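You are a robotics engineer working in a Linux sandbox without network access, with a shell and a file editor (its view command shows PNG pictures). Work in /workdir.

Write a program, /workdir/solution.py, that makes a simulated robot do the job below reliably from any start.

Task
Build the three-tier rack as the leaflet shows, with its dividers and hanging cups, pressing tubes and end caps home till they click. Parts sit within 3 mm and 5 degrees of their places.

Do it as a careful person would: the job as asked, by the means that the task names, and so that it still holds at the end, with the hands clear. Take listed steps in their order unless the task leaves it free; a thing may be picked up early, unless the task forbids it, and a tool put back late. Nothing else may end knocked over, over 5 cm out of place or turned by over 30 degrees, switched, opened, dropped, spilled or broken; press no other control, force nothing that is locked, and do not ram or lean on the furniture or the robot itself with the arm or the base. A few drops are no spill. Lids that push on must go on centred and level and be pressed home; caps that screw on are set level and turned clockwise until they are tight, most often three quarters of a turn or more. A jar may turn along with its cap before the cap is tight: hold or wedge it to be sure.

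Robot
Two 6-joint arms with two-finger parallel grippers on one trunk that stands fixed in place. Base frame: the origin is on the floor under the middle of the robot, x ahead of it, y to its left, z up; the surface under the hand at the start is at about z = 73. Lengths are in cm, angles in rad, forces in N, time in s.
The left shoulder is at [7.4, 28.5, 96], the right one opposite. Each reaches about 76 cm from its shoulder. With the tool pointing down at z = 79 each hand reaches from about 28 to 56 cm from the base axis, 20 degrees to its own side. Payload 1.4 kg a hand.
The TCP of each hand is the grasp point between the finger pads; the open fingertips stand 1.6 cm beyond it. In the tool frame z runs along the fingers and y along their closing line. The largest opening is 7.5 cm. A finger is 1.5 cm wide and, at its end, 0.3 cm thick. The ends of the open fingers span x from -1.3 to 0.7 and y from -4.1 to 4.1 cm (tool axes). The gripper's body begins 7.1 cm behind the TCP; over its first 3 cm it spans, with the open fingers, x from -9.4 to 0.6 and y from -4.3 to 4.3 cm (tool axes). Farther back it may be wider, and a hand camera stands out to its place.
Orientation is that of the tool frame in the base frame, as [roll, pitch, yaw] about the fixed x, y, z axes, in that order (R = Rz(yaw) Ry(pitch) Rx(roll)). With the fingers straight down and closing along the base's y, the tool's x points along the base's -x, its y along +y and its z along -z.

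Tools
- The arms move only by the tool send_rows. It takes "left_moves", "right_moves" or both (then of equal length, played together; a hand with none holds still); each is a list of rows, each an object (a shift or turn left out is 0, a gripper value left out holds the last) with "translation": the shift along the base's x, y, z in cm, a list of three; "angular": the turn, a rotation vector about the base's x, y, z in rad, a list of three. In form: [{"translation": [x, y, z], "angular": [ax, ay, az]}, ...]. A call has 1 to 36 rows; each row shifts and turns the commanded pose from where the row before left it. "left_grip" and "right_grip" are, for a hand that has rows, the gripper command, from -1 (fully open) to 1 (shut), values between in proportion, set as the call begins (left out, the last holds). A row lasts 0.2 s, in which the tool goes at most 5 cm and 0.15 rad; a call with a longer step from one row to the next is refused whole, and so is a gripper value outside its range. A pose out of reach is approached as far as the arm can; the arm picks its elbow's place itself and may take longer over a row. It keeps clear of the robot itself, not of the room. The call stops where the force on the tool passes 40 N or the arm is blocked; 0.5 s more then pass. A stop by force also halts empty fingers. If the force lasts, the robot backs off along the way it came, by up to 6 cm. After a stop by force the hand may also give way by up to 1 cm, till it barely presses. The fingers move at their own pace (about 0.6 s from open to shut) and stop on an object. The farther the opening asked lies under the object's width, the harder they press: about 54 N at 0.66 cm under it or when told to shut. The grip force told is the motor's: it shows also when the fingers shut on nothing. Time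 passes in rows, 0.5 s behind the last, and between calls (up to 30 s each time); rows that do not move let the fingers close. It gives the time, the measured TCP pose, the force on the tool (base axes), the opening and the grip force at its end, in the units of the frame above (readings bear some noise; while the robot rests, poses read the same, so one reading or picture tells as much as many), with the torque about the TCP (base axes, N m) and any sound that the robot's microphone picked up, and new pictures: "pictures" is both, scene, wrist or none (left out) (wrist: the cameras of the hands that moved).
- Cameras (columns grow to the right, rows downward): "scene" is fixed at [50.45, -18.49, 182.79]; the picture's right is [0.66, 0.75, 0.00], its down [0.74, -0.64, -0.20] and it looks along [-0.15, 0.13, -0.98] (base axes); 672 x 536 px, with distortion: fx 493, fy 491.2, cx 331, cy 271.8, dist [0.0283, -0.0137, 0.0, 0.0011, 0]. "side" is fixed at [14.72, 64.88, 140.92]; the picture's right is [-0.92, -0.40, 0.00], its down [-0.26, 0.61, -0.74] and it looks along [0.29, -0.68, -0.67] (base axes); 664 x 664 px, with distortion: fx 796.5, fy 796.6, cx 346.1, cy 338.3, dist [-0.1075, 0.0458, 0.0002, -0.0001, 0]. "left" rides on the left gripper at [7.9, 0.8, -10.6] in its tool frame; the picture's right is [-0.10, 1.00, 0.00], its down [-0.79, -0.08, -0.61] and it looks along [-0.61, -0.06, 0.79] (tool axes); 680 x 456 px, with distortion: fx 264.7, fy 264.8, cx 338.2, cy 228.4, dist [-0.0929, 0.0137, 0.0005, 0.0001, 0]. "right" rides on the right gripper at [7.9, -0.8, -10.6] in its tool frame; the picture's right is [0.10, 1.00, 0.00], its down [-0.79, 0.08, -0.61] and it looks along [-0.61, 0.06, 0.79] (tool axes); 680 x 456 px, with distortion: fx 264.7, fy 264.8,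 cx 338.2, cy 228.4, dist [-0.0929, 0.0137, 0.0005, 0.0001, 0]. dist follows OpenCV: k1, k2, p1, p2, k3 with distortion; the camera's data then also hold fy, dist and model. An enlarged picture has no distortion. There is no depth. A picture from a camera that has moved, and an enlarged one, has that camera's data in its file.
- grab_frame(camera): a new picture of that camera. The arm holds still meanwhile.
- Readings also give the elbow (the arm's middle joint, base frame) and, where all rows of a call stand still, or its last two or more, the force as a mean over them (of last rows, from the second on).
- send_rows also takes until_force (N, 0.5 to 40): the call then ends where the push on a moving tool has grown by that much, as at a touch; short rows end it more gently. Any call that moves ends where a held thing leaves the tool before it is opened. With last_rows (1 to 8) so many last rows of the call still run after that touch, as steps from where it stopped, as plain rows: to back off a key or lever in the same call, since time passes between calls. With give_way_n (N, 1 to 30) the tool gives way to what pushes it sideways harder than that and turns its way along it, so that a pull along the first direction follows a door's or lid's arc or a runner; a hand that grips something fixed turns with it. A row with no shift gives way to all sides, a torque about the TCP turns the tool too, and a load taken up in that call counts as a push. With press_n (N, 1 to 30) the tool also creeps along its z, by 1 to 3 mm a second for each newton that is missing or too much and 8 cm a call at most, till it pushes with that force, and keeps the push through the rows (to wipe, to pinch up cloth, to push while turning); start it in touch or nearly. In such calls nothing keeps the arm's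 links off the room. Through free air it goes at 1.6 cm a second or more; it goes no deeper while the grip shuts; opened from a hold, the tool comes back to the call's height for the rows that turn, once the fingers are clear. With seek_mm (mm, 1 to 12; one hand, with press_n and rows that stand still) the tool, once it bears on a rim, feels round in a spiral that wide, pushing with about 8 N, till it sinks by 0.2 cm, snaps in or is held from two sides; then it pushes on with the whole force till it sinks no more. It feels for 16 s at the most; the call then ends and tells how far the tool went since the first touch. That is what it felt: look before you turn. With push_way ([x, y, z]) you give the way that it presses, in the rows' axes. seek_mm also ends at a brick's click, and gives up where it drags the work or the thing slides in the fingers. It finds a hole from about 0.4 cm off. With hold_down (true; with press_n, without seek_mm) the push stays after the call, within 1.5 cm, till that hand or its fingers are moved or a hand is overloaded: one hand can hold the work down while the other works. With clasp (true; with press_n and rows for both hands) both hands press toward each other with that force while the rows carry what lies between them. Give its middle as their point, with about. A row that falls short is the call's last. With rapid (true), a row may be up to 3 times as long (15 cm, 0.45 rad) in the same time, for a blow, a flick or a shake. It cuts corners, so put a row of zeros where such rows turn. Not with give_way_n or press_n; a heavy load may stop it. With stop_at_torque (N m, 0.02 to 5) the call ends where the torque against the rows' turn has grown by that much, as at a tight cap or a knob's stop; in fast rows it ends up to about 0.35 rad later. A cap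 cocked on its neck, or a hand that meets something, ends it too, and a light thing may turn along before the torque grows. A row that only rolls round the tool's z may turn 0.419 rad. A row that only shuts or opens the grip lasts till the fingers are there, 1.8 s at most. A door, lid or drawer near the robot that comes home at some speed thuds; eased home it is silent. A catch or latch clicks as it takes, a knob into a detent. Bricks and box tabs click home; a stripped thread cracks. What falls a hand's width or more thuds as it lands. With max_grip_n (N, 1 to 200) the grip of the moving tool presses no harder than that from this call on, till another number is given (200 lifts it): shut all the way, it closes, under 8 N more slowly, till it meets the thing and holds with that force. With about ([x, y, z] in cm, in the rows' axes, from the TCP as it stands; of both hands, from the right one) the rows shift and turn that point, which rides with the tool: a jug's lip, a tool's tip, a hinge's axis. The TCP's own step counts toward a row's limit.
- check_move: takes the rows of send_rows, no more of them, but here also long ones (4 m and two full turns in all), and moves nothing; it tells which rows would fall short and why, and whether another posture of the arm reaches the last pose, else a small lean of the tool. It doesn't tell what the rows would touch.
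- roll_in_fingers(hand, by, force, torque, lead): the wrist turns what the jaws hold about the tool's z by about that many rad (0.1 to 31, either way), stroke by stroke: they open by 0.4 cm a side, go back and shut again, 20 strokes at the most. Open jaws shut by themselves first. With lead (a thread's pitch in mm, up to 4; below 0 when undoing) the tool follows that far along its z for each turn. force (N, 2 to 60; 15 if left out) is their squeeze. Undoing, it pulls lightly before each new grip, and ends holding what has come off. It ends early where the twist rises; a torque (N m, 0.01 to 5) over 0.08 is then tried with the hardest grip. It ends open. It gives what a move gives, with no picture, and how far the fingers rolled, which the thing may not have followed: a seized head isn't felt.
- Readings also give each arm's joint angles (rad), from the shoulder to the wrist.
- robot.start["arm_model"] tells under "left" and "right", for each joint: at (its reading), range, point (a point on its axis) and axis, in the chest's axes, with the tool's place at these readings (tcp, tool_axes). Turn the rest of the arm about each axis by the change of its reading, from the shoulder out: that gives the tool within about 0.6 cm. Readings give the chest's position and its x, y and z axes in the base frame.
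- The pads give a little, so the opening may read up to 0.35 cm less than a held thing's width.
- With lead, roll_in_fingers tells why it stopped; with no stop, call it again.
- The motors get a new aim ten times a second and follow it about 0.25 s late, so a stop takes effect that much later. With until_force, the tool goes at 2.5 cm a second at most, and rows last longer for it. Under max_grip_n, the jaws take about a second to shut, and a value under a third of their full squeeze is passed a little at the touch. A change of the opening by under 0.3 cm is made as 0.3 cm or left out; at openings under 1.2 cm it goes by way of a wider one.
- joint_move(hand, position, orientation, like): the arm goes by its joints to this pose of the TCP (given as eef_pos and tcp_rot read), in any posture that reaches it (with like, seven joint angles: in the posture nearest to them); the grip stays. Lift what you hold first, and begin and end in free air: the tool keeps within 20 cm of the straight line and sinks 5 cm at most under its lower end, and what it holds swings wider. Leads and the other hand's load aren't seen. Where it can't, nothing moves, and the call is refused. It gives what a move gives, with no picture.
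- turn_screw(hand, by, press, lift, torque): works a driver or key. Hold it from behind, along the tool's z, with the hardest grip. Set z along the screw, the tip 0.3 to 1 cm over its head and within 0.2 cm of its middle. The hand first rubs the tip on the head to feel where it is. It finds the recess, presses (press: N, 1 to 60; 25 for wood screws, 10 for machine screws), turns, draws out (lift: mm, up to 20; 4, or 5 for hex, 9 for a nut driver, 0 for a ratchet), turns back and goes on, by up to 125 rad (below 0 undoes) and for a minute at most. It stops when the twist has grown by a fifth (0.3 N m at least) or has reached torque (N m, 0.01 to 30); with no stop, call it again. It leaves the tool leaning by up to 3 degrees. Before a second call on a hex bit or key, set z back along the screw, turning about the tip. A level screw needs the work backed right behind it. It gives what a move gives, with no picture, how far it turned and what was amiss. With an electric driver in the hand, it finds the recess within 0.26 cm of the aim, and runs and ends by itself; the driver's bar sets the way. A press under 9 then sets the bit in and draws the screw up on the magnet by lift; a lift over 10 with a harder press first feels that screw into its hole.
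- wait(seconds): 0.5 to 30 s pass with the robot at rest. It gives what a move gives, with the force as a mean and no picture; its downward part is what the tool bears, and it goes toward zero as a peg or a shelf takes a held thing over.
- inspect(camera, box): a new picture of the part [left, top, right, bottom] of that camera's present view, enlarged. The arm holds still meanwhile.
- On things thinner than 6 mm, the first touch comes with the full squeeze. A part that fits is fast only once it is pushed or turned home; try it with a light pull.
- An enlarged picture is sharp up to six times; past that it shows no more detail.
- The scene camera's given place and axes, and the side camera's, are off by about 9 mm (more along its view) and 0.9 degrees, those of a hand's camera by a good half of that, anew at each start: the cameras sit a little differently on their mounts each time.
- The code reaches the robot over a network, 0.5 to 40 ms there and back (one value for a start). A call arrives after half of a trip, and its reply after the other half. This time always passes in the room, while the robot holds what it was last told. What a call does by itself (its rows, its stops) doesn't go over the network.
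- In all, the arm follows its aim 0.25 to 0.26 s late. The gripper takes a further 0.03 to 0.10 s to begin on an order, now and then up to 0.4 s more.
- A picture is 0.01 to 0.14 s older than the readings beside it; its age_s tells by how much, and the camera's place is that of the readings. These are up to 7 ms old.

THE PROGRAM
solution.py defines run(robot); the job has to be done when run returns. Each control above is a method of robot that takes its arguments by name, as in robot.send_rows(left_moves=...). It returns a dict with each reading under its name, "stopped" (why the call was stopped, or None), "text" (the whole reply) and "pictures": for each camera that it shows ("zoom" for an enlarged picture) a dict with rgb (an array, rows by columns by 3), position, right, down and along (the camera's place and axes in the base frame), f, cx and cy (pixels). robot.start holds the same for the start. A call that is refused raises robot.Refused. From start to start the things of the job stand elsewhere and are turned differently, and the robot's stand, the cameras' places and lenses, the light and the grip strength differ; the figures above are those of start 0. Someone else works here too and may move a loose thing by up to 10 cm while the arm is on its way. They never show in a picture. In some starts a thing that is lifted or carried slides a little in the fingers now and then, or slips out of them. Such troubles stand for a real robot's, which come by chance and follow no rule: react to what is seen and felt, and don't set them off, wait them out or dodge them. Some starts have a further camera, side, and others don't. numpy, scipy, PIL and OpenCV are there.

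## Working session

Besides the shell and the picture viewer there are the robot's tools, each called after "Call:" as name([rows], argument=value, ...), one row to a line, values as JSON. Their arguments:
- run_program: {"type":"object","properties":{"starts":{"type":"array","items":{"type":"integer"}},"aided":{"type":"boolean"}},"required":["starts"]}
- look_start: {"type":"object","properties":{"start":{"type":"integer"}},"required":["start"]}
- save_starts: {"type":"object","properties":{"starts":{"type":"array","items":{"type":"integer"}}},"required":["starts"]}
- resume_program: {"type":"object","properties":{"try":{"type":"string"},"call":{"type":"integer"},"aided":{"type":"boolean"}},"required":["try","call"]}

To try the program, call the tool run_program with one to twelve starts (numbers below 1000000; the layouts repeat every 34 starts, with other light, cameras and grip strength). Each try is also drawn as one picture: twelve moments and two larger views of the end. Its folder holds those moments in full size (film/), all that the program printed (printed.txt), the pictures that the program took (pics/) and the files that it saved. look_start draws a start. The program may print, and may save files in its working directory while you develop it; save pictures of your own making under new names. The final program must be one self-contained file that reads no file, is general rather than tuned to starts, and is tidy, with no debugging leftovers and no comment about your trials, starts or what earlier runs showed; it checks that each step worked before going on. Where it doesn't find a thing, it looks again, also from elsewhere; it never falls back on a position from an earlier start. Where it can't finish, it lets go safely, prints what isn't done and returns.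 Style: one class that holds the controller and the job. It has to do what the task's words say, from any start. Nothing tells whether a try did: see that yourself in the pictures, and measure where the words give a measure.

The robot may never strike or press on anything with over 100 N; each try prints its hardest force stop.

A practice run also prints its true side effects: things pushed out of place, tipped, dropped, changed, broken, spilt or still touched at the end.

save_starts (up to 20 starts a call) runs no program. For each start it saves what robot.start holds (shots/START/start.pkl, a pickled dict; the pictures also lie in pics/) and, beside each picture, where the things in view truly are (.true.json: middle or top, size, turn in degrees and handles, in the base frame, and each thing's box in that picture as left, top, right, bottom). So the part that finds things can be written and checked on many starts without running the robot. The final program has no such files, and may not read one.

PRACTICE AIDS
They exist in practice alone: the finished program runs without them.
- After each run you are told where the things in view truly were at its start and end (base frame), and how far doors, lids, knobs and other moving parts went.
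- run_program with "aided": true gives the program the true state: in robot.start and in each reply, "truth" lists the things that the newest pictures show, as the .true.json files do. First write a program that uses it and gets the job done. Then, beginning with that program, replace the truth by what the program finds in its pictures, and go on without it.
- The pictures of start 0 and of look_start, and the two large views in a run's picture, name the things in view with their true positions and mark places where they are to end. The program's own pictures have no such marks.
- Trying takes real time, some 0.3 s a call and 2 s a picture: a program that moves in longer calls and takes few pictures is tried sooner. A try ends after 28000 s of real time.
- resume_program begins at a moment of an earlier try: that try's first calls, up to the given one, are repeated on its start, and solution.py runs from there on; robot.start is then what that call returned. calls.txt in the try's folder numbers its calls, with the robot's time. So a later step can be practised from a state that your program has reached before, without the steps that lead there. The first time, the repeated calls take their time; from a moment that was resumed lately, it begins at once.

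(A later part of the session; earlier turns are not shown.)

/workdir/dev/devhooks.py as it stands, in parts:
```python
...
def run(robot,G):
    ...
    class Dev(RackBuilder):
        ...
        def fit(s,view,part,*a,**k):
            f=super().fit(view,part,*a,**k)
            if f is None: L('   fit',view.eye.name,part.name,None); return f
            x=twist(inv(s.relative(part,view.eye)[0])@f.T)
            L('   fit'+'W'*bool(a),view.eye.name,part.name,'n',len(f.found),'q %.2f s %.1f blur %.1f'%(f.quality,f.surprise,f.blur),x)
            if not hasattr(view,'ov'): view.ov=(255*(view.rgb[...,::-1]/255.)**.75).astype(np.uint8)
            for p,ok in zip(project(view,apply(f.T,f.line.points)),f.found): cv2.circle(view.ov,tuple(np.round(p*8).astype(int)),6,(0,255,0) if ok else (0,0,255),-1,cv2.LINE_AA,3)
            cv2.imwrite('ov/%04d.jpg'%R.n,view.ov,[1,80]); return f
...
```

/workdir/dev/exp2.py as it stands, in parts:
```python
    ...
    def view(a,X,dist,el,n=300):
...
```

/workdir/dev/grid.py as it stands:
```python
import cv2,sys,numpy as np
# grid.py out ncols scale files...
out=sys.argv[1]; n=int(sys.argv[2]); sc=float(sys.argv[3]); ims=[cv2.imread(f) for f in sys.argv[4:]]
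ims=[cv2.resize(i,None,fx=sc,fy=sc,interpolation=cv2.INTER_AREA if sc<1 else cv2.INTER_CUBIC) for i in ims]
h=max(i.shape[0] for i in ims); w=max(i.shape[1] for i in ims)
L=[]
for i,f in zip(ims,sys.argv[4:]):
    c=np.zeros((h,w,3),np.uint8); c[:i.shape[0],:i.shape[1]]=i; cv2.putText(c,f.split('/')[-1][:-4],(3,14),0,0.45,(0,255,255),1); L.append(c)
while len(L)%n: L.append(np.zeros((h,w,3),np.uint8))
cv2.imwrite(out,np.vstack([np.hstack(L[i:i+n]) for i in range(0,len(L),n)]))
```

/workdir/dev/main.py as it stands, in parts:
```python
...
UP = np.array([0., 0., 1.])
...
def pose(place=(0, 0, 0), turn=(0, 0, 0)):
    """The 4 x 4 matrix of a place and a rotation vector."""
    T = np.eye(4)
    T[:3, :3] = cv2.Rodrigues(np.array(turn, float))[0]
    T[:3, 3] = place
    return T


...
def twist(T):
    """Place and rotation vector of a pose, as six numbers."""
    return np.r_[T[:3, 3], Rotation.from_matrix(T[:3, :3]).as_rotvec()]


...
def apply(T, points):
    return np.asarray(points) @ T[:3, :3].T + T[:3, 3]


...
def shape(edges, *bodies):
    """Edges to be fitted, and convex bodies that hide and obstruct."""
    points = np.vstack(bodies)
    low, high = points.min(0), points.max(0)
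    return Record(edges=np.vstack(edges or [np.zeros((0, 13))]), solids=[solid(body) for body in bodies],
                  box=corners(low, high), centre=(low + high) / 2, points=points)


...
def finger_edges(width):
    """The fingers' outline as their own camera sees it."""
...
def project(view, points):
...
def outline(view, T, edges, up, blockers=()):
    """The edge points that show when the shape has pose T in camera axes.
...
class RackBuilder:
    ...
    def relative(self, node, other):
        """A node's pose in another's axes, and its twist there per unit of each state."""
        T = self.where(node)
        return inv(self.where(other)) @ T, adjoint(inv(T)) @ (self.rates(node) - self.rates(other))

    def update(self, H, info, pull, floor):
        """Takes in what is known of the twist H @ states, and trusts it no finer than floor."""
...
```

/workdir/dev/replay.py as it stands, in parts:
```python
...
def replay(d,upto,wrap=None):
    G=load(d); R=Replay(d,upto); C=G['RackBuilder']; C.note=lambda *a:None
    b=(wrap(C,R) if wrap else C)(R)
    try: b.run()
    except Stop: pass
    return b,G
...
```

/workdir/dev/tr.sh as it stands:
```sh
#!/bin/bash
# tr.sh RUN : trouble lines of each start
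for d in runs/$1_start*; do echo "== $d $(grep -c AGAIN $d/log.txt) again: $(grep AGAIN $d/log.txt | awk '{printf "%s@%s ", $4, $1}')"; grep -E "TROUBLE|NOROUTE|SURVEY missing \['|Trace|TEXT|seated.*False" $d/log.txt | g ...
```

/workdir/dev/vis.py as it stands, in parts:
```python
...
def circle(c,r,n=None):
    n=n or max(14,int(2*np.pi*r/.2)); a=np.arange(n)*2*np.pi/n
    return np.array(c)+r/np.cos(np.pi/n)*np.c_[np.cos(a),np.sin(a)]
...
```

View /workdir/dev/g.png

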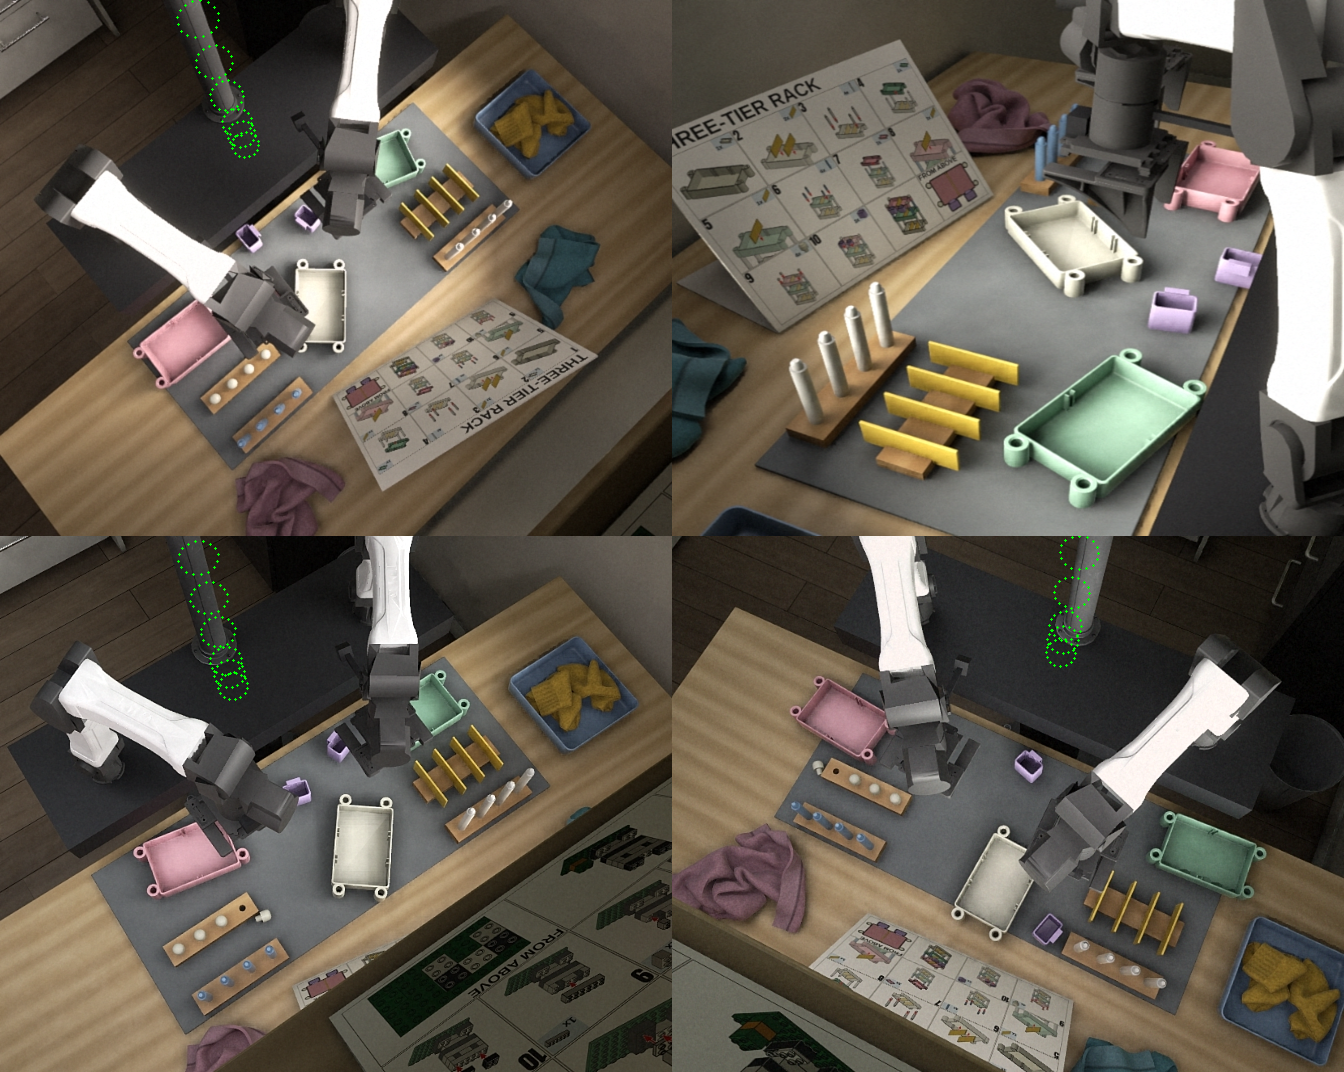

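```bash
cd /workdir; awk '$1>=100 && $1<=135' runs/020_start15/log.txt | grep -v fitW | cut -c1-170 | head -60; grep -E "AGAIN|INSERT div|TROUBLE" runs/020_start15/log.txt | cut -c1-110 | head -16
```

```text
 101   135    fit left divider holder n 138 q 0.97 s 1.1 blur 4.9 [-0.052 -0.056 -0.174  0.     0.001 -0.001]
 101   135    fit left divider n 176 q 0.91 s 1.0 blur 4.0 [ 0.053  0.186  0.167 -0.001  0.002 -0.001]
 102   136   glide left miss [0.134 0.01  0.307] F [-0. -0.  0.] dq [ 2.  9.  1. -2. -0. -3.]
 103   136    fit left divider holder n 126 q 0.92 s 0.7 blur 2.7 [-0.019  0.013 -0.074  0.     0.     0.001]
 103   136    fit left divider n 175 q 0.86 s 0.7 blur 3.2 [ 0.005  0.111  0.137 -0.001  0.     0.002]
 104   138   glide left miss [-0.165 -0.024 -0.128] F [-3.  0.  0.] dq [ 2.  5.  1. -5.  5. -2.]
 105   139   grip left 0 -> 0.3 58.6
 106   141   glide left miss [-0.288  0.175 -0.215] F [-4.  1. -1.] dq [ 2. -3. -5. -4. -0. -0.]
 107   141    fit left divider n 110 q 0.39 s 3.5 blur 3.4 [-0.137  0.25  -0.284  0.024  0.001 -0.015]
 107   141 INSERT divider left [33.041 -3.664 77.956] z [ 0.153  0.001 -0.988] strain 0.0
 109   145   grip right 7.5 -> 7.5 0.0
 111   150    fit left cream tray n 813 q 0.84 s 0.9 blur 5.0 [ 0.004 -0.152  0.087 -0.002 -0.002  0.002]
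 111   150    fit left divider n 108 q 0.42 s 0.8 blur 1.5 [-0.005  0.046 -0.167 -0.015 -0.002  0.001]
 112   150    fit right cream tray n 719 q 0.85 s 2.1 blur 5.0 [ 0.501  0.061 -0.029  0.    -0.006 -0.004]
 112   150    fit right divider n 191 q 0.74 s 3.5 blur 7.3 [ 0.589 -0.908  1.143 -0.018 -0.004 -0.007]
 113   152   glide left miss [-0.067 -0.036  0.3  ] F [-1.  1.  1.] dq [-0.  8. -1. -4.  5.  1.]
 114   152    fit left cream tray n 801 q 0.82 s 1.5 blur 2.0 [ 0.08  -0.042  0.073 -0.001 -0.     0.002]
 114   152    fit left divider n 110 q 0.46 s 1.5 blur 0.8 [-0.016  0.073 -0.072  0.    -0.002 -0.002]
 115   152    fit right cream tray n 619 q 0.84 s 1.2 blur 1.4 [ 0.21  -0.073 -0.088 -0.001 -0.001 -0.   ]
 115   152    fit right divider n 174 q 0.70 s 1.7 blur 1.7 [ 0.387 -0.194  0.144  0.003  0.001 -0.001]
 116   153   glide left miss [-0.012 -0.012  0.097] F [-1.  0.  0.] dq [-0. 15. -9.  3.  5. -2.]
 117   153    fit left cream tray n 799 q 0.81 s 0.6 blur 1.6 [ 0.001  0.     0.02  -0.     0.     0.001]
 117   153    fit left divider n 113 q 0.47 s 1.7 blur 1.0 [-0.031  0.102 -0.102  0.001 -0.    -0.004]
 118   153    fit right cream tray n 619 q 0.85 s 0.8 blur 0.9 [ 0.138 -0.049 -0.056 -0.    -0.    -0.   ]
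 118   153    fit right divider n 174 q 0.85 s 0.3 blur 1.5 [ 0.07  -0.019  0.017 -0.    -0.001  0.001]
 119   156   glide left miss [ 0.057 -0.074  0.869] F [-0.  0.  6.] dq [ -0.  29.   4. -23.   6.   1.]
 119   156 AGAIN divider
 120   157   glide left miss [-0.092  0.274 -0.717] F [-3.  4. -0.] dq [  2.  -0. -14.   7.   6.   3.]
 121   157    fit left cream tray n 788 q 0.83 s 0.6 blur 2.8 [-0.008 -0.056  0.031 -0.    -0.     0.   ]
 121   157    fit left divider n 111 q 0.50 s 1.7 blur 1.4 [-0.031  0.218 -0.114  0.007 -0.001 -0.003]
 122   157    fit right cream tray n 589 q 0.85 s 0.8 blur 1.9 [ 0.12  -0.011 -0.053 -0.    -0.    -0.001]
 122   157    fit right divider n 174 q 0.90 s 0.7 blur 4.0 [ 0.203 -0.02   0.113  0.002 -0.001  0.001]
 123   158   glide left miss [ 0.084 -0.181  0.134] F [ 0. -1. -0.] dq [ 0. -6.  2. -4.  4. -1.]
 124   158    fit left cream tray n 796 q 0.81 s 1.5 blur 1.7 [-0.078  0.077  0.009 -0.001  0.    -0.   ]
 124   158    fit left divider n 109 q 0.50 s 1.8 blur 1.0 [-0.039  0.108 -0.111  0.001 -0.001 -0.004]
 125   158    fit right cream tray n 624 q 0.83 s 0.6 blur 0.9 [ 0.1   -0.034 -0.043 -0.    -0.     0.   ]
 125   158    fit right divider n 174 q 0.89 s 1.6 blur 1.5 [ 0.14  -0.019 -0.035 -0.     0.     0.001]
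 126   161   glide left miss [ 0.218 -0.168  0.997] F [-0. -1.  4.] dq [  1.  14.   9. -17.   2.  -2.]
 126   161 AGAIN divider
 127   162   glide left miss [-0.037  0.145 -0.112] F [-0.  0. -3.] dq [ 1. -3. -9.  4.  3.  0.]
 128   162    fit left cream tray n 795 q 0.81 s 0.8 blur 2.9 [-0.044 -0.048  0.058 -0.001 -0.     0.   ]
 128   162    fit left divider n 110 q 0.49 s 1.7 blur 1.4 [-0.035  0.202 -0.111  0.007 -0.001 -0.003]
 129   162    fit right cream tray n 613 q 0.85 s 0.7 blur 1.6 [ 0.109 -0.011 -0.036 -0.    -0.    -0.001]
 129   162    fit right divider n 175 q 0.87 s 0.5 blur 3.9 [ 0.186 -0.073  0.048  0.001 -0.001 -0.   ]
 130   163   glide left miss [ 0.179 -0.41   0.529] F [-1.  1. -0.] dq [  2.  11. -11.   8.   2.   1.]
 131   164   glide left miss [ 0.147 -0.105  0.348] F [-1.  0.  0.] dq [ 1.  3. -5.  4.  2. -2.]
 132   165   glide left miss [ 0.1   -0.045  0.278] F [ 1. -2. -0.] dq [-0.  1. -4.  2.  1. -3.]
 133   167   glide left miss [ 0.171 -0.136  0.979] F [-1.  1.  2.] dq [-0. 18. -3. -5.  1. -1.]
 133   167 AGAIN divider
 134   168   glide left miss [-0.095  0.164 -0.057] F [ 0. -0. -1.] dq [ -1.  -0. -15.   8.   1.  -3.]
 135   168    fit left cream tray n 797 q 0.81 s 0.5 blur 3.2 [ 0.048 -0.032 -0.032 -0.    -0.001  0.002]
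 135   168    fit left divider n 108 q 0.47 s 1.7 blur 1.4 [-0.037  0.208 -0.113  0.007 -0.001 -0.003]
 107   141 INSERT divider left [33.041 -3.664 77.956] z [ 0.153  0.001 -0.988] strain 0.0
 119   156 AGAIN divider
 126   161 AGAIN divider
 133   167 AGAIN divider
 138   172 AGAIN divider
 146   179 AGAIN divider
 147   181 TROUBLE the divider does not go in
 148   182 INSERT divider left [33.915 -3.545 76.989] z [ 0.169  0.012 -0.986] strain 0.0
 158   204 AGAIN divider
 188   234 INSERT divider left [33.341  1.861 77.803] z [ 0.159  0.006 -0.987] strain 0.0
 200   245 AGAIN divider
 210   254 AGAIN divider
 221   263 AGAIN divider
 376   493 INSERT divider left [33.756 -0.669 90.668] z [ 0.342  0.005 -0.94 ] strain 0.0
 547   775 INSERT divider left [ 33.758  -0.811 101.709] z [ 0.64   0.011 -0.768] strain 0.0
```

```bash
cd /workdir; d=runs/020_start15/ov; python3 dev/grid.py dev/g.png 3 0.75 $d/0103.jpg $d/0107.jpg $d/0112.jpg $d/0117.jpg $d/0118.jpg $d/0125.jpg;  awk '$1>=180 && $1<=232' runs/020_start15/log.txt | grep -v fitW | grep -v "cream tray" | cut -c1-150 | head -50
```

```text
 180   225    fit right divider n 117 q 0.85 s 0.6 blur 1.9 [ 0.093 -0.018  0.029  0.001  0.001  0.   ]
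 180   225 seated divider True [-0.024  0.022  0.004] [-0.     0.002  0.002]
 180   225 PICK divider left [40.165 21.373 77.282] z [ 0.173  0.005 -0.985] strain 0.0 cost 0.344 w 0.4 to [34.18   1.948 73.833  0.003  0.002 -1.577
 180   225   grip left 2.4 -> 2.4 0.1
 182   228    fit left divider holder n 186 q 0.95 s 1.6 blur 5.0 [-0.158  0.087 -0.118  0.004  0.006 -0.002]
 182   228    fit left divider n 151 q 0.93 s 0.5 blur 4.0 [ 0.004 -0.014 -0.018  0.001  0.003 -0.   ]
 183   230   glide left miss [ 0.091 -0.099  0.371] F [1. 0. 0.] dq [-1. 14. -4.  2.  2. -5.]
 184   230    fit left divider holder n 149 q 0.93 s 1.5 blur 2.6 [-0.037 -0.062 -0.127  0.001  0.    -0.001]
 184   230    fit left divider n 175 q 0.77 s 1.1 blur 3.2 [ 0.043  0.199  0.152 -0.001  0.002  0.001]
 185   231   glide left miss [-0.074  0.113 -0.016] F [ 1. -0.  1.] dq [ 2. 12. -0. -6.  2.  1.]
 186   232   grip left 0 -> 0.3 59.4
 187   234   glide left miss [-0.181  0.015 -0.111] F [ 1.  1. -2.] dq [-0. -3.  0. -5.  1. -0.]
 188   234    fit left divider n 115 q 0.38 s 2.7 blur 3.2 [-0.073  0.29  -0.242  0.024 -0.002 -0.012]
 188   234 INSERT divider left [33.341  1.861 77.803] z [ 0.159  0.006 -0.987] strain 0.0
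 189   237   grip right 7.5 -> 7.5 0.0
 190   237    fit left divider n 113 q 0.47 s 0.6 blur 1.3 [-0.006  0.03  -0.108 -0.004 -0.001  0.001]
 191   237    fit right divider n 126 q 0.94 s 3.5 blur 6.1 [ 0.397 -0.72   0.815 -0.013 -0.002 -0.002]
 192   240   glide left miss [-0.083 -0.044  0.382] F [0. 0. 0.] dq [  0.  10.   2. -11.   5.  -4.]
 193   240    fit left divider n 114 q 0.47 s 1.5 blur 0.8 [-0.015  0.089 -0.089 -0.    -0.002 -0.002]
 194   240    fit right divider n 124 q 0.83 s 1.3 blur 1.5 [ 0.399 -0.031  0.067  0.002  0.     0.   ]
 195   241   glide left miss [ 0.007 -0.016 -0.029] F [-0.  0.  0.] dq [-0. 13. -5. -2.  4. -8.]
 196   241    fit left divider n 114 q 0.50 s 1.3 blur 0.8 [-0.014  0.074 -0.077 -0.    -0.002 -0.001]
 197   241    fit right divider n 125 q 0.87 s 1.0 blur 1.4 [ 0.4   -0.013  0.039  0.001  0.     0.   ]
 198   242   glide left miss [-0.113  0.094 -0.112] F [-0. -1.  1.] dq [-3. 12. -9.  2.  3. -2.]
 199   243   glide left miss [-0.006  0.031 -0.092] F [-2.  1.  0.] dq [-2. 12. -8.  3.  1. -1.]
 200   245   glide left miss [ 0.084 -0.107  1.015] F [ 1. -0.  6.] dq [ -2.  32.  11. -31.   3.   2.]
 200   245 AGAIN divider
 201   246   glide left miss [-0.208  0.277 -0.681] F [-0. -0. -1.] dq [  0.  -0. -13.   7.   5.   2.]
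 202   246    fit left divider n 114 q 0.51 s 1.4 blur 1.3 [-0.015  0.194 -0.118  0.008 -0.001 -0.001]
 203   246    fit right divider n 117 q 0.91 s 0.7 blur 3.7 [-0.034 -0.088 -0.063 -0.002  0.     0.   ]
 204   248   glide left miss [ 0.12  -0.056  0.204] F [ 0. -1. -1.] dq [ 1. -1. -3. -3.  3.  3.]
 205   248    fit left divider n 115 q 0.49 s 1.2 blur 0.8 [-0.016  0.055 -0.063  0.    -0.002 -0.001]
 206   248    fit right divider n 117 q 0.91 s 1.0 blur 1.4 [-0.019 -0.01   0.051  0.002  0.     0.   ]
 207   249   glide left miss [ 0.011 -0.09   0.145] F [ 0. -1.  0.] dq [-3.  1.  0. -4.  0.  1.]
 208   251   glide left miss [ 0.217 -0.149  0.445] F [ 1. -1.  1.] dq [-1. 12. -5.  4.  0. -2.]
 209   252   glide left miss [ 0.598 -0.184  0.336] F [ 2.  0. -0.] dq [ 4.  3.  3.  8. -5. -2.]
 210   254   glide left miss [ 0.504 -0.149  1.125] F [-1.  1.  4.] dq [ -2.  31.  -6.  -0. -15.  -7.]
 210   254 AGAIN divider
 211   256   glide left miss [ 0.17  -0.025  0.065] F [ 1. -2. -1.] dq [ 4. -6.  8. -9.  8.  3.]
 212   256    fit left divider n 115 q 0.49 s 1.6 blur 1.3 [-0.019  0.24  -0.123  0.007 -0.001 -0.002]
 213   256    fit right divider n 123 q 0.77 s 1.0 blur 3.6 [ 0.338  0.055  0.007 -0.012  0.     0.   ]
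 214   257   glide left miss [-0.117  0.087  0.008] F [ 2. -2. -0.] dq [ 4. -2.  2. -9.  8. -0.]
 215   257    fit left divider n 114 q 0.46 s 1.4 blur 0.9 [-0.02   0.078 -0.086  0.    -0.002 -0.002]
 216   257    fit right divider n 123 q 0.75 s 0.8 blur 1.4 [ 0.369 -0.     0.034 -0.     0.     0.   ]
 217   258   glide left miss [ 0.083 -0.176  0.316] F [ 0.  1. -0.] dq [-0.  9. -3. -4. -2. -3.]
 218   259   glide left miss [ 0.121 -0.104  0.272] F [-2.  4.  1.] dq [-1.  6.  1. -5. -3. -5.]
 219   260   glide left miss [ 0.107 -0.117  0.271] F [ 0. -0. -2.] dq [-2.  4.  4. -7. -2. -7.]
 220   261   glide left miss [0.035 0.082 0.109] F [-0.  0.  0.] dq [-2.  1.  1. -6. -3. -7.]
 221   263   glide left miss [ 0.177 -0.084  1.102] F [ 0. -0.  6.] dq [ -2.  21.  13. -29.  -3.  -7.]
 221   263 AGAIN divider
```

View /workdir/dev/g.png

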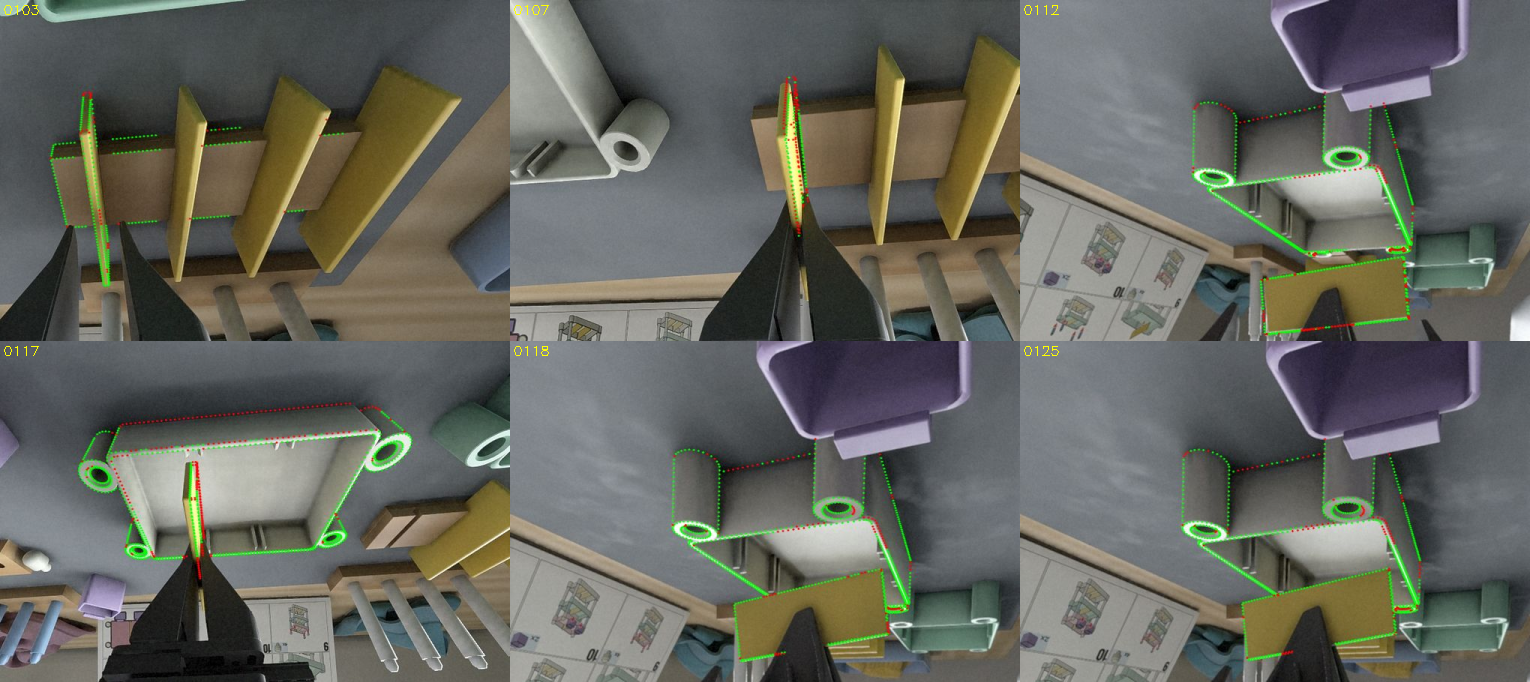

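```bash
cd /workdir; cat > dev/u6.py <<'E'
from replay import *
import sys
run,call=sys.argv[1],int(sys.argv[2])
out=[]
def wrap(C,R):
    G=C.fit.__globals__; globals().update({k:v for k,v in G.items() if k[0]!='_'})
    class W(C):
        def see_fingers(s,arm):
            r=super().see_fingers(arm); print('fingers',arm.name,r,twist(inv(arm.mount)@arm.eye.local)*[1,1,1,100,100,100],np.sqrt(np.diag(s.cov)[arm.eye.slot])*[1,1,1,100,100,100]); return r
        def fit(s,view,part,*a):
            f=super().fit(view,part,*a)
            if R.n==call and not a:
                arm=part.parent; print('mount',twist(inv(arm.mount)@arm.eye.local)*[1,1,1,100,100,100],np.sqrt(np.diag(s.cov)[arm.eye.slot])*[1,1,1,100,100,100])
                prior,H=s.relative(part,view.eye); c=H@s.cov@H.T; print('sd',np.sqrt(np.diag(c))*[1,1,1,100,100,100], 'cam in part',inv(prior)[:3,3])
                for sp in (None,(.3,.1,.3,.02,.04,.02),(.3,.2,.3,.04,.04,.04)):
                    g=C.fit(s,view,part,*((part,sp) if sp else ()))
                    print(sp,'q %.2f s %.1f'%(g.quality,g.surprise),twist(part.local@inv(prior)@g.T@inv(part.local))*[1,1,1,100,100,100])
                    im=view.rgb[...,::-1].copy(); im=cv2.resize(im,None,fx=2,fy=2)
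                    for p,ok in zip(project(view,apply(g.T,g.line.points)),g.found): cv2.circle(im,tuple(np.round((p*2+.5)*8).astype(int)),8,(0,255,0) if ok else (0,0,255),-1,cv2.LINE_AA,3)
                    line=outline(view,s.relative(arm,view.eye)[0],finger_edges(arm.width),np.zeros(3))
                    for p in project(view,apply(s.relative(arm,view.eye)[0],line.points)): cv2.circle(im,tuple(np.round((p*2+.5)*8).astype(int)),8,(255,255,0),-1,cv2.LINE_AA,3)
                    out.append(im[100:,480:1000])
            return f
    return W
b,G=replay(run,call+1,wrap); cv2.imwrite('dev/g.png',np.hstack(out))
E
python3 dev/u6.py runs/020_start15 107
```

```text
fingers left True [ 0.23 -0.03 -0.67  0.09  0.22  0.1 ] [0.09 0.08 0.07 0.53 0.54 0.53]
fingers right True [-0.01  0.33 -0.88 -0.05 -0.1  -0.1 ] [0.09 0.08 0.07 0.52 0.54 0.53]
mount [ 0.28 -0.   -0.7   0.21 -0.1  -0.19] [0.07 0.07 0.06 0.43 0.43 0.42]
sd [0.06 0.29 0.26 4.02 0.89 0.92] cam in part [ -1.12 -10.14  12.89]
None q 0.39 s 3.5 [-0.12  0.14  0.31  0.17 -2.44  1.46]
(0.3, 0.1, 0.3, 0.02, 0.04, 0.02) q 0.68 s 2.5 [-0.58  0.2   0.12  1.3  -2.08  1.03]
(0.3, 0.2, 0.3, 0.04, 0.04, 0.04) q 0.69 s 1.6 [-0.25  0.2  -0.06 -0.37  1.06 -4.25]
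```

View /workdir/dev/g.png

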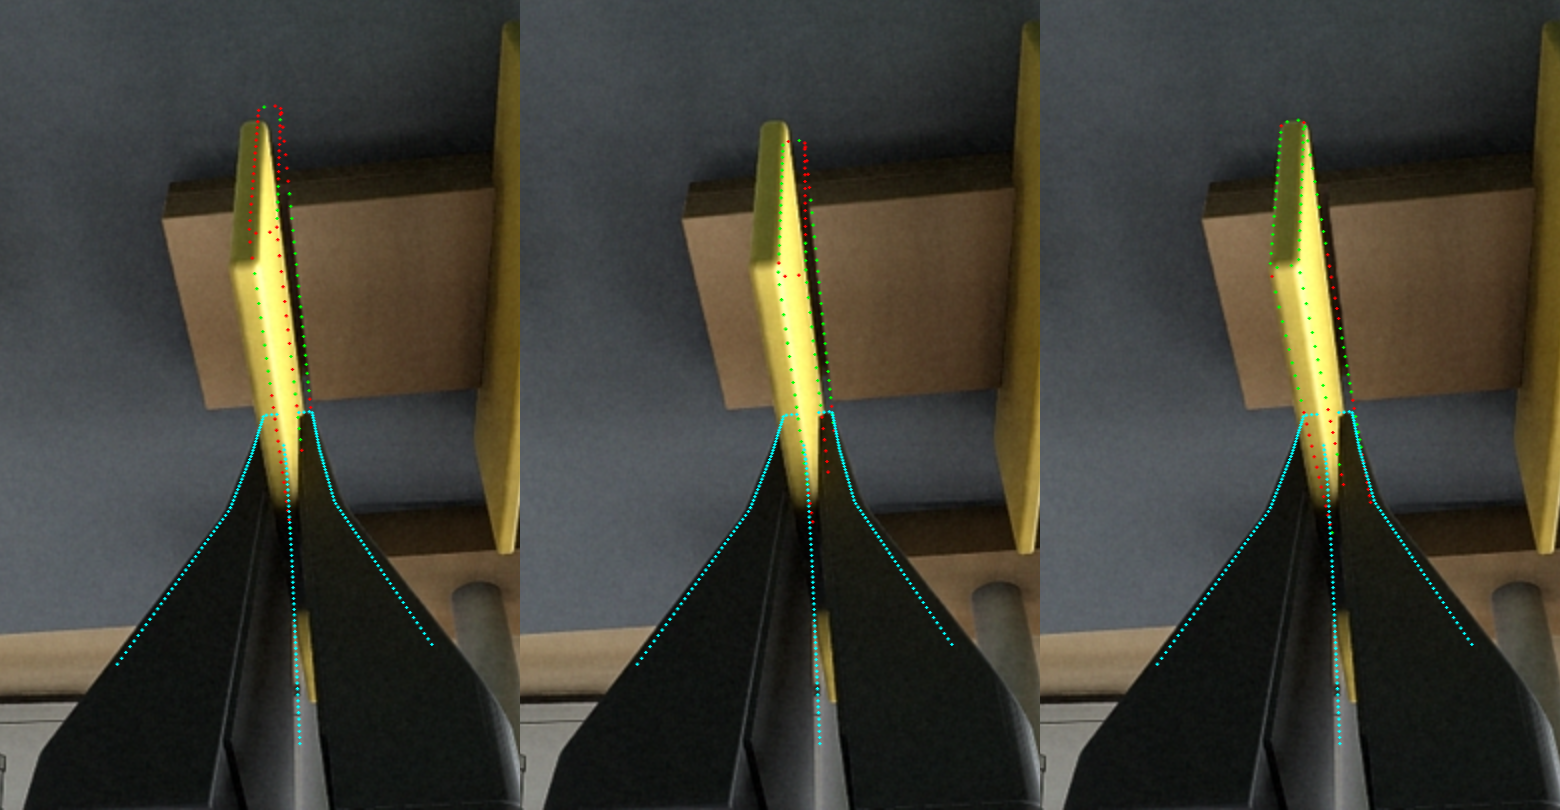

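```bash
cd /workdir; cat > dev/u7.py <<'E'
from replay import *
import sys
run,calls=sys.argv[1],list(map(int,sys.argv[2:]))
out=[]
def wrap(C,R):
    G=C.fit.__globals__; globals().update({k:v for k,v in G.items() if k[0]!='_'})
    class W(C):
        def fit(s,view,part,*a):
            f=super().fit(view,part,*a)
            if R.n in calls and not a and part.parent in s.arms:
                arm=part.parent; prior,H=s.relative(part,view.eye); print(R.n,'local',twist(part.local@pose((0,0,3)))*[1,1,1,1,1,1],'mount',twist(inv(arm.mount)@arm.eye.local)*[1,1,1,100,100,100])
                line=outline(view,prior,part.shape.edges,UP,[(prior,part.shape.solids)])
                u=project(view,apply(prior,line.points)); c=(u.min(0)+u.max(0))/2; k=800/np.ptp(u,axis=0).max()*.8
                M=np.array([[k,0,200-k*c[0]],[0,k,400-k*c[1]]]); im=cv2.warpAffine(view.rgb[...,::-1].copy(),M,(400,800),flags=cv2.INTER_CUBIC)
                for p in u@M[:,:2].T+M[:,2]: cv2.circle(im,tuple(np.round(p*8).astype(int)),8,(255,0,0),-1,cv2.LINE_AA,3)
                out.append(im)
            return f
    return W
b,G=replay(run,max(calls)+1,wrap); cv2.imwrite('dev/g.png',np.hstack(out))
E
python3 dev/u7.py runs/020_start15 107 111 117 188
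```

```text
107 local [ 0.    0.    0.3   2.13 -2.13 -0.19] mount [ 0.28 -0.   -0.7   0.21 -0.1  -0.19]
111 local [-0.87  0.06  1.27  2.15 -2.13 -0.16] mount [ 0.21  0.   -0.71  0.25  0.03 -0.37]
117 local [-0.21  0.09  0.21  2.15 -2.12 -0.19] mount [ 0.17 -0.01 -0.7   0.14  0.18 -0.45]
188 local [ 0.    0.    0.3   2.13 -2.13 -0.19] mount [ 0.16 -0.03 -0.69 -0.    0.24 -0.4 ]
```

View /workdir/dev/g.png

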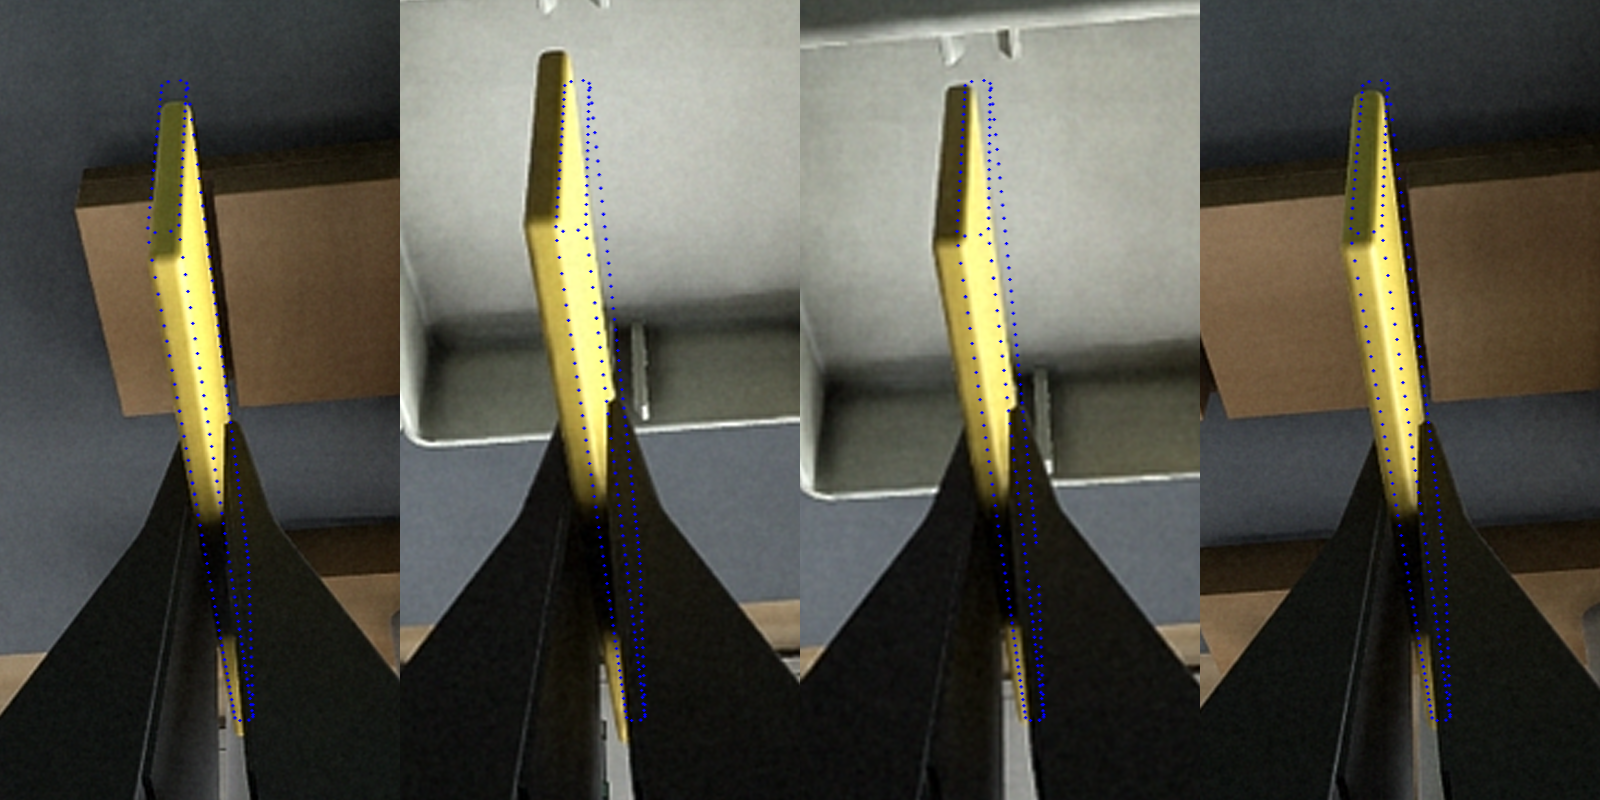

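```bash
cd /workdir; dev/tr.sh 020 110 4 | grep -v TEXT; n=$(grep AGAIN runs/020_start4/log.txt | head -1 | awk '{print $1}'); awk -v n=$n '$1>=n-16 && $1<=n+22' runs/020_start4/log.txt | grep -v "fit.*tray" | cut -c1-140 | head -70
```

```text
== runs/020_start1 0 again: 
 434   674 TROUBLE no grasp takes the pink tray to its place
 606   943 TROUBLE no grasp takes the cap to its place
== runs/020_start12 0 again: 
  75   102 TROUBLE the fingers do not get to the cup
 668  1051 TROUBLE the right arm was stopped (it fell short)
== runs/020_start13 0 again: 
  66    80 SURVEY missing ['cap']
 602   921 TROUBLE no cap is to be found
 609   940 TROUBLE no grasp takes the cap to its place
== runs/020_start14 0 again: 
 279   427 TROUBLE the right arm was stopped (stopped in row 6 (right hand): the held thing left the tool; the
== runs/020_start15 9 again: divider@119 divider@126 divider@133 divider@138 divider@146 divider@158 divider@200 divider@210 divider@221 
 147   181 TROUBLE the divider does not go in
== runs/020_start4 2 again: white@246 white@264 
== runs/020_start5 0 again: 
== runs/020_start8 1 again: divider@105 
 521   825 TROUBLE the right arm was stopped (stopped in row 3 (right hand): the arm was blocked (hand on some
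 230   334   grip right 7.5 -> 7.49 0.1
 233   343    fit left white tube n 223 q 0.82 s 0.5 blur 1.7 [-0.051 -0.006  0.049 -0.001 -0.001  0.   ]
 233   343    fit left white tube n 225 q 0.67 s 0.6 blur 1.3 [-0.186 -0.015  0.109 -0.002 -0.001 -0.   ]
 233   343    fit left white tube n 227 q 0.83 s 1.0 blur 2.8 [-0.01  -0.001  0.016 -0.002 -0.004 -0.001]
 233   343    fit left white tube n 220 q 0.80 s 1.9 blur 3.3 [ 0.036  0.042  0.002  0.002 -0.007  0.   ]
 234   343    fit right white tube n 135 q 0.90 s 1.2 blur 7.0 [ 0.06   0.047  0.089  0.002  0.003 -0.001]
 234   343    fit right white tube n 198 q 0.88 s 0.4 blur 4.2 [ 0.029  0.147  0.095 -0.    -0.001 -0.   ]
 234   343    fit right white tube n 155 q 0.88 s 0.4 blur 1.4 [ 0.037  0.018  0.031 -0.     0.001  0.   ]
 234   343    fit right white tube n 167 q 0.91 s 1.2 blur 2.6 [0.114 0.241 0.089 0.001 0.011 0.   ]
 235   345   glide left miss [0.06  0.2   0.082] F [-0. -0.  0.] dq [ 2.  6. -4. -0. -6. -1.]
 236   345    fit left white tube n 223 q 0.85 s 0.7 blur 1.7 [-0.069 -0.003  0.042 -0.001 -0.     0.001]
 236   345    fit left white tube n 197 q 0.77 s 0.5 blur 1.2 [-0.015 -0.003  0.015 -0.002 -0.    -0.   ]
 236   345    fit left white tube n 227 q 0.84 s 0.5 blur 3.1 [-0.027 -0.011  0.036  0.    -0.002 -0.   ]
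 236   345    fit left white tube n 219 q 0.72 s 1.5 blur 2.7 [ 0.031  0.026 -0.027  0.001 -0.001  0.   ]
 236   345    fitW left white tube n 220 q 0.70 s 1.3 blur 8.2 [-0.22   0.057 -0.153  0.006  0.052  0.   ]
 237   345    fit right white tube n 134 q 0.91 s 0.5 blur 7.0 [ 0.039  0.046  0.074  0.001  0.001 -0.   ]
 237   345    fit right white tube n 197 q 0.88 s 0.3 blur 4.2 [ 0.021  0.14   0.092  0.    -0.    -0.   ]
 237   345    fit right white tube n 155 q 0.88 s 0.3 blur 1.4 [0.064 0.028 0.035 0.    0.    0.   ]
 237   345    fit right white tube n 167 q 0.84 s 0.4 blur 1.6 [0.138 0.213 0.069 0.    0.001 0.   ]
 238   346   glide left miss [-0.094  0.12  -0.128] F [-0.  0.  1.] dq [  4.   7. -11.   2.  -4.   6.]
 239   346    fit left white tube n 223 q 0.84 s 0.5 blur 1.7 [-0.103 -0.024  0.062 -0.    -0.     0.   ]
 239   346    fit left white tube n 199 q 0.72 s 0.5 blur 1.2 [-0.094 -0.006  0.053 -0.001 -0.    -0.   ]
 239   346    fit left white tube n 227 q 0.86 s 0.5 blur 3.2 [-0.044 -0.018  0.058 -0.    -0.001 -0.   ]
 239   346    fit left white tube n 219 q 0.78 s 1.2 blur 2.7 [ 0.026  0.018 -0.024  0.001 -0.001 -0.   ]
 239   346    fitW left white tube n 221 q 0.60 s 1.2 blur 8.2 [-0.189  0.036 -0.346  0.003  0.059  0.   ]
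 240   346    fit right white tube n 134 q 0.91 s 0.4 blur 7.0 [ 0.041  0.05   0.078  0.     0.001 -0.   ]
 240   346    fit right white tube n 197 q 0.89 s 0.3 blur 4.2 [ 0.024  0.146  0.097  0.     0.    -0.   ]
 240   346    fit right white tube n 155 q 0.89 s 0.3 blur 1.4 [ 0.047  0.021  0.027 -0.     0.     0.   ]
 240   346    fit right white tube n 165 q 0.80 s 0.4 blur 1.6 [0.114 0.174 0.057 0.    0.001 0.   ]
 241   348   glide left miss [-0.083 -0.114 -0.076] F [0. 2. 0.] dq [  3.   5. -11.   3.  -3.   6.]
 242   349   glide left miss [-0.033 -0.062 -0.077] F [-1.  1. -0.] dq [  2.   5. -11.   5.  -3.   3.]
 243   350   glide left miss [ 0.234 -0.219  0.891] F [ 1. -0.  7.] dq [  5.  17.  15. -26.  -1.   2.]
 244   352   push 3.0 at [ 0.164 -0.096 -0.037] z 86.689 F [-1. -1.  3.] {}
 245   353   push 5.5 at [ 0.205 -0.123  0.009] z 86.698 F [-0.  0.  5.] {}
 246   354   push 0.0 at [ 0.258 -0.076  0.067] z 86.766 F [-0. -0.  1.] {}
 246   354 AGAIN white tube
 247   355   glide left miss [-0.091  0.121 -0.356] F [-0.  0. -1.] dq [  5. -10.  -3.   0.   8.   6.]
 248   355    fit left white tube n 223 q 0.82 s 0.4 blur 1.8 [-0.067 -0.023  0.049  0.001 -0.    -0.   ]
 248   355    fit left white tube n 172 q 0.73 s 0.4 blur 0.9 [-0.118 -0.014  0.058 -0.    -0.    -0.   ]
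 248   355    fit left white tube n 226 q 0.87 s 0.4 blur 3.3 [-0.032 -0.012  0.046 -0.    -0.001 -0.   ]
 248   355    fit left white tube n 220 q 0.63 s 1.0 blur 3.5 [-0.287  0.019  0.032  0.001  0.016  0.   ]
 248   355    fitW left white tube n 221 q 0.52 s 1.2 blur 8.5 [-0.032  0.032 -0.369  0.003  0.05   0.   ]
 249   355    fit right white tube n 134 q 0.91 s 0.5 blur 7.2 [ 0.045  0.049  0.079  0.001  0.001 -0.   ]
 249   355    fit right white tube n 196 q 0.90 s 0.3 blur 4.3 [0.027 0.146 0.097 0.    0.    0.   ]
 249   355    fit right white tube n 155 q 0.86 s 0.3 blur 1.5 [0.074 0.035 0.04  0.    0.    0.   ]
 249   355    fit right white tube n 206 q 0.59 s 2.1 blur 2.1 [ 0.73   0.887  0.121 -0.    -0.011 -0.001]
 249   355    fitW right white tube n 167 q 0.74 s 1.0 blur 9.6 [ 0.451  0.419 -0.319  0.    -0.015 -0.   ]
 250   357   glide left miss [-0.025  0.083 -0.011] F [-0. -0. -1.] dq [  5. -11.  -1.  -5.   7.   8.]
 251   357    fit left white tube n 223 q 0.85 s 0.1 blur 1.7 [-0.015 -0.007  0.01   0.     0.    -0.   ]
 251   357    fit left white tube n 202 q 0.76 s 0.3 blur 1.2 [-0.079 -0.006  0.043 -0.001 -0.    -0.   ]
 251   357    fit left white tube n 226 q 0.84 s 0.3 blur 3.0 [-0.012 -0.005  0.018  0.    -0.001 -0.   ]
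 251   357    fit left white tube n 220 q 0.73 s 1.0 blur 2.7 [-0.255  0.025  0.26   0.001  0.001 -0.   ]
 251   357    fitW left white tube n 222 q 0.56 s 1.5 blur 8.2 [-0.765  0.028 -0.124  0.002  0.128  0.001]
 252   357    fit right white tube n 134 q 0.90 s 0.4 blur 7.0 [0.043 0.052 0.081 0.    0.    0.   ]
 252   357    fit right white tube n 196 q 0.88 s 0.3 blur 4.2 [0.026 0.149 0.099 0.    0.    0.   ]
 252   357    fit right white tube n 155 q 0.86 s 0.3 blur 1.4 [0.066 0.03  0.035 0.    0.    0.   ]
 252   357    fit right white tube n 168 q 0.92 s 0.8 blur 1.6 [-0.157 -0.233 -0.025 -0.001 -0.     0.   ]
 253   358   glide left miss [ 0.203 -0.008  0.239] F [ 2. -3. -1.] dq [ 6. -5.  1. -3.  2.  6.]
 254   358    fit left white tube n 223 q 0.83 s 0.4 blur 1.7 [-0.061 -0.009  0.034 -0.    -0.     0.   ]
 254   358    fit left white tube n 201 q 0.70 s 0.2 blur 1.2 [-0.046 -0.002  0.026 -0.001 -0.    -0.   ]
 254   358    fit left white tube n 226 q 0.83 s 0.2 blur 2.9 [-0.026 -0.011  0.033  0.    -0.001 -0.   ]
 254   358    fit left white tube n 220 q 0.70 s 0.8 blur 2.7 [-0.231  0.019  0.228  0.001  0.    -0.   ]
 254   358    fitW left white tube n 220 q 0.69 s 0.7 blur 8.2 [ 0.04   0.026  0.2    0.003 -0.018 -0.   ]
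 255   358    fit right white tube n 134 q 0.91 s 0.4 blur 6.9 [ 0.041  0.05   0.079  0.     0.    -0.   ]
 255   358    fit right white tube n 197 q 0.88 s 0.3 blur 4.2 [ 0.022  0.144  0.094  0.     0.    -0.   ]
 255   358    fit right white tube n 155 q 0.85 s 0.3 blur 1.4 [0.087 0.04  0.043 0.    0.    0.   ]
 255   358    fit right white tube n 168 q 0.95 s 0.6 blur 1.6 [-0.111 -0.174 -0.017 -0.    -0.     0.   ]
 256   359   glide left miss [0.076 0.004 0.126] F [-1.  1.  0.] dq [ 5. -0.  1. -2. -3.  6.]
 257   359    fit left white tube n 223 q 0.84 s 0.6 blur 1.7 [-0.013 -0.022  0.009  0.001  0.    -0.001]
 257   359    fit left white tube n 197 q 0.74 s 0.2 blur 1.2 [-0.038 -0.005  0.02  -0.     0.    -0.   ]
```

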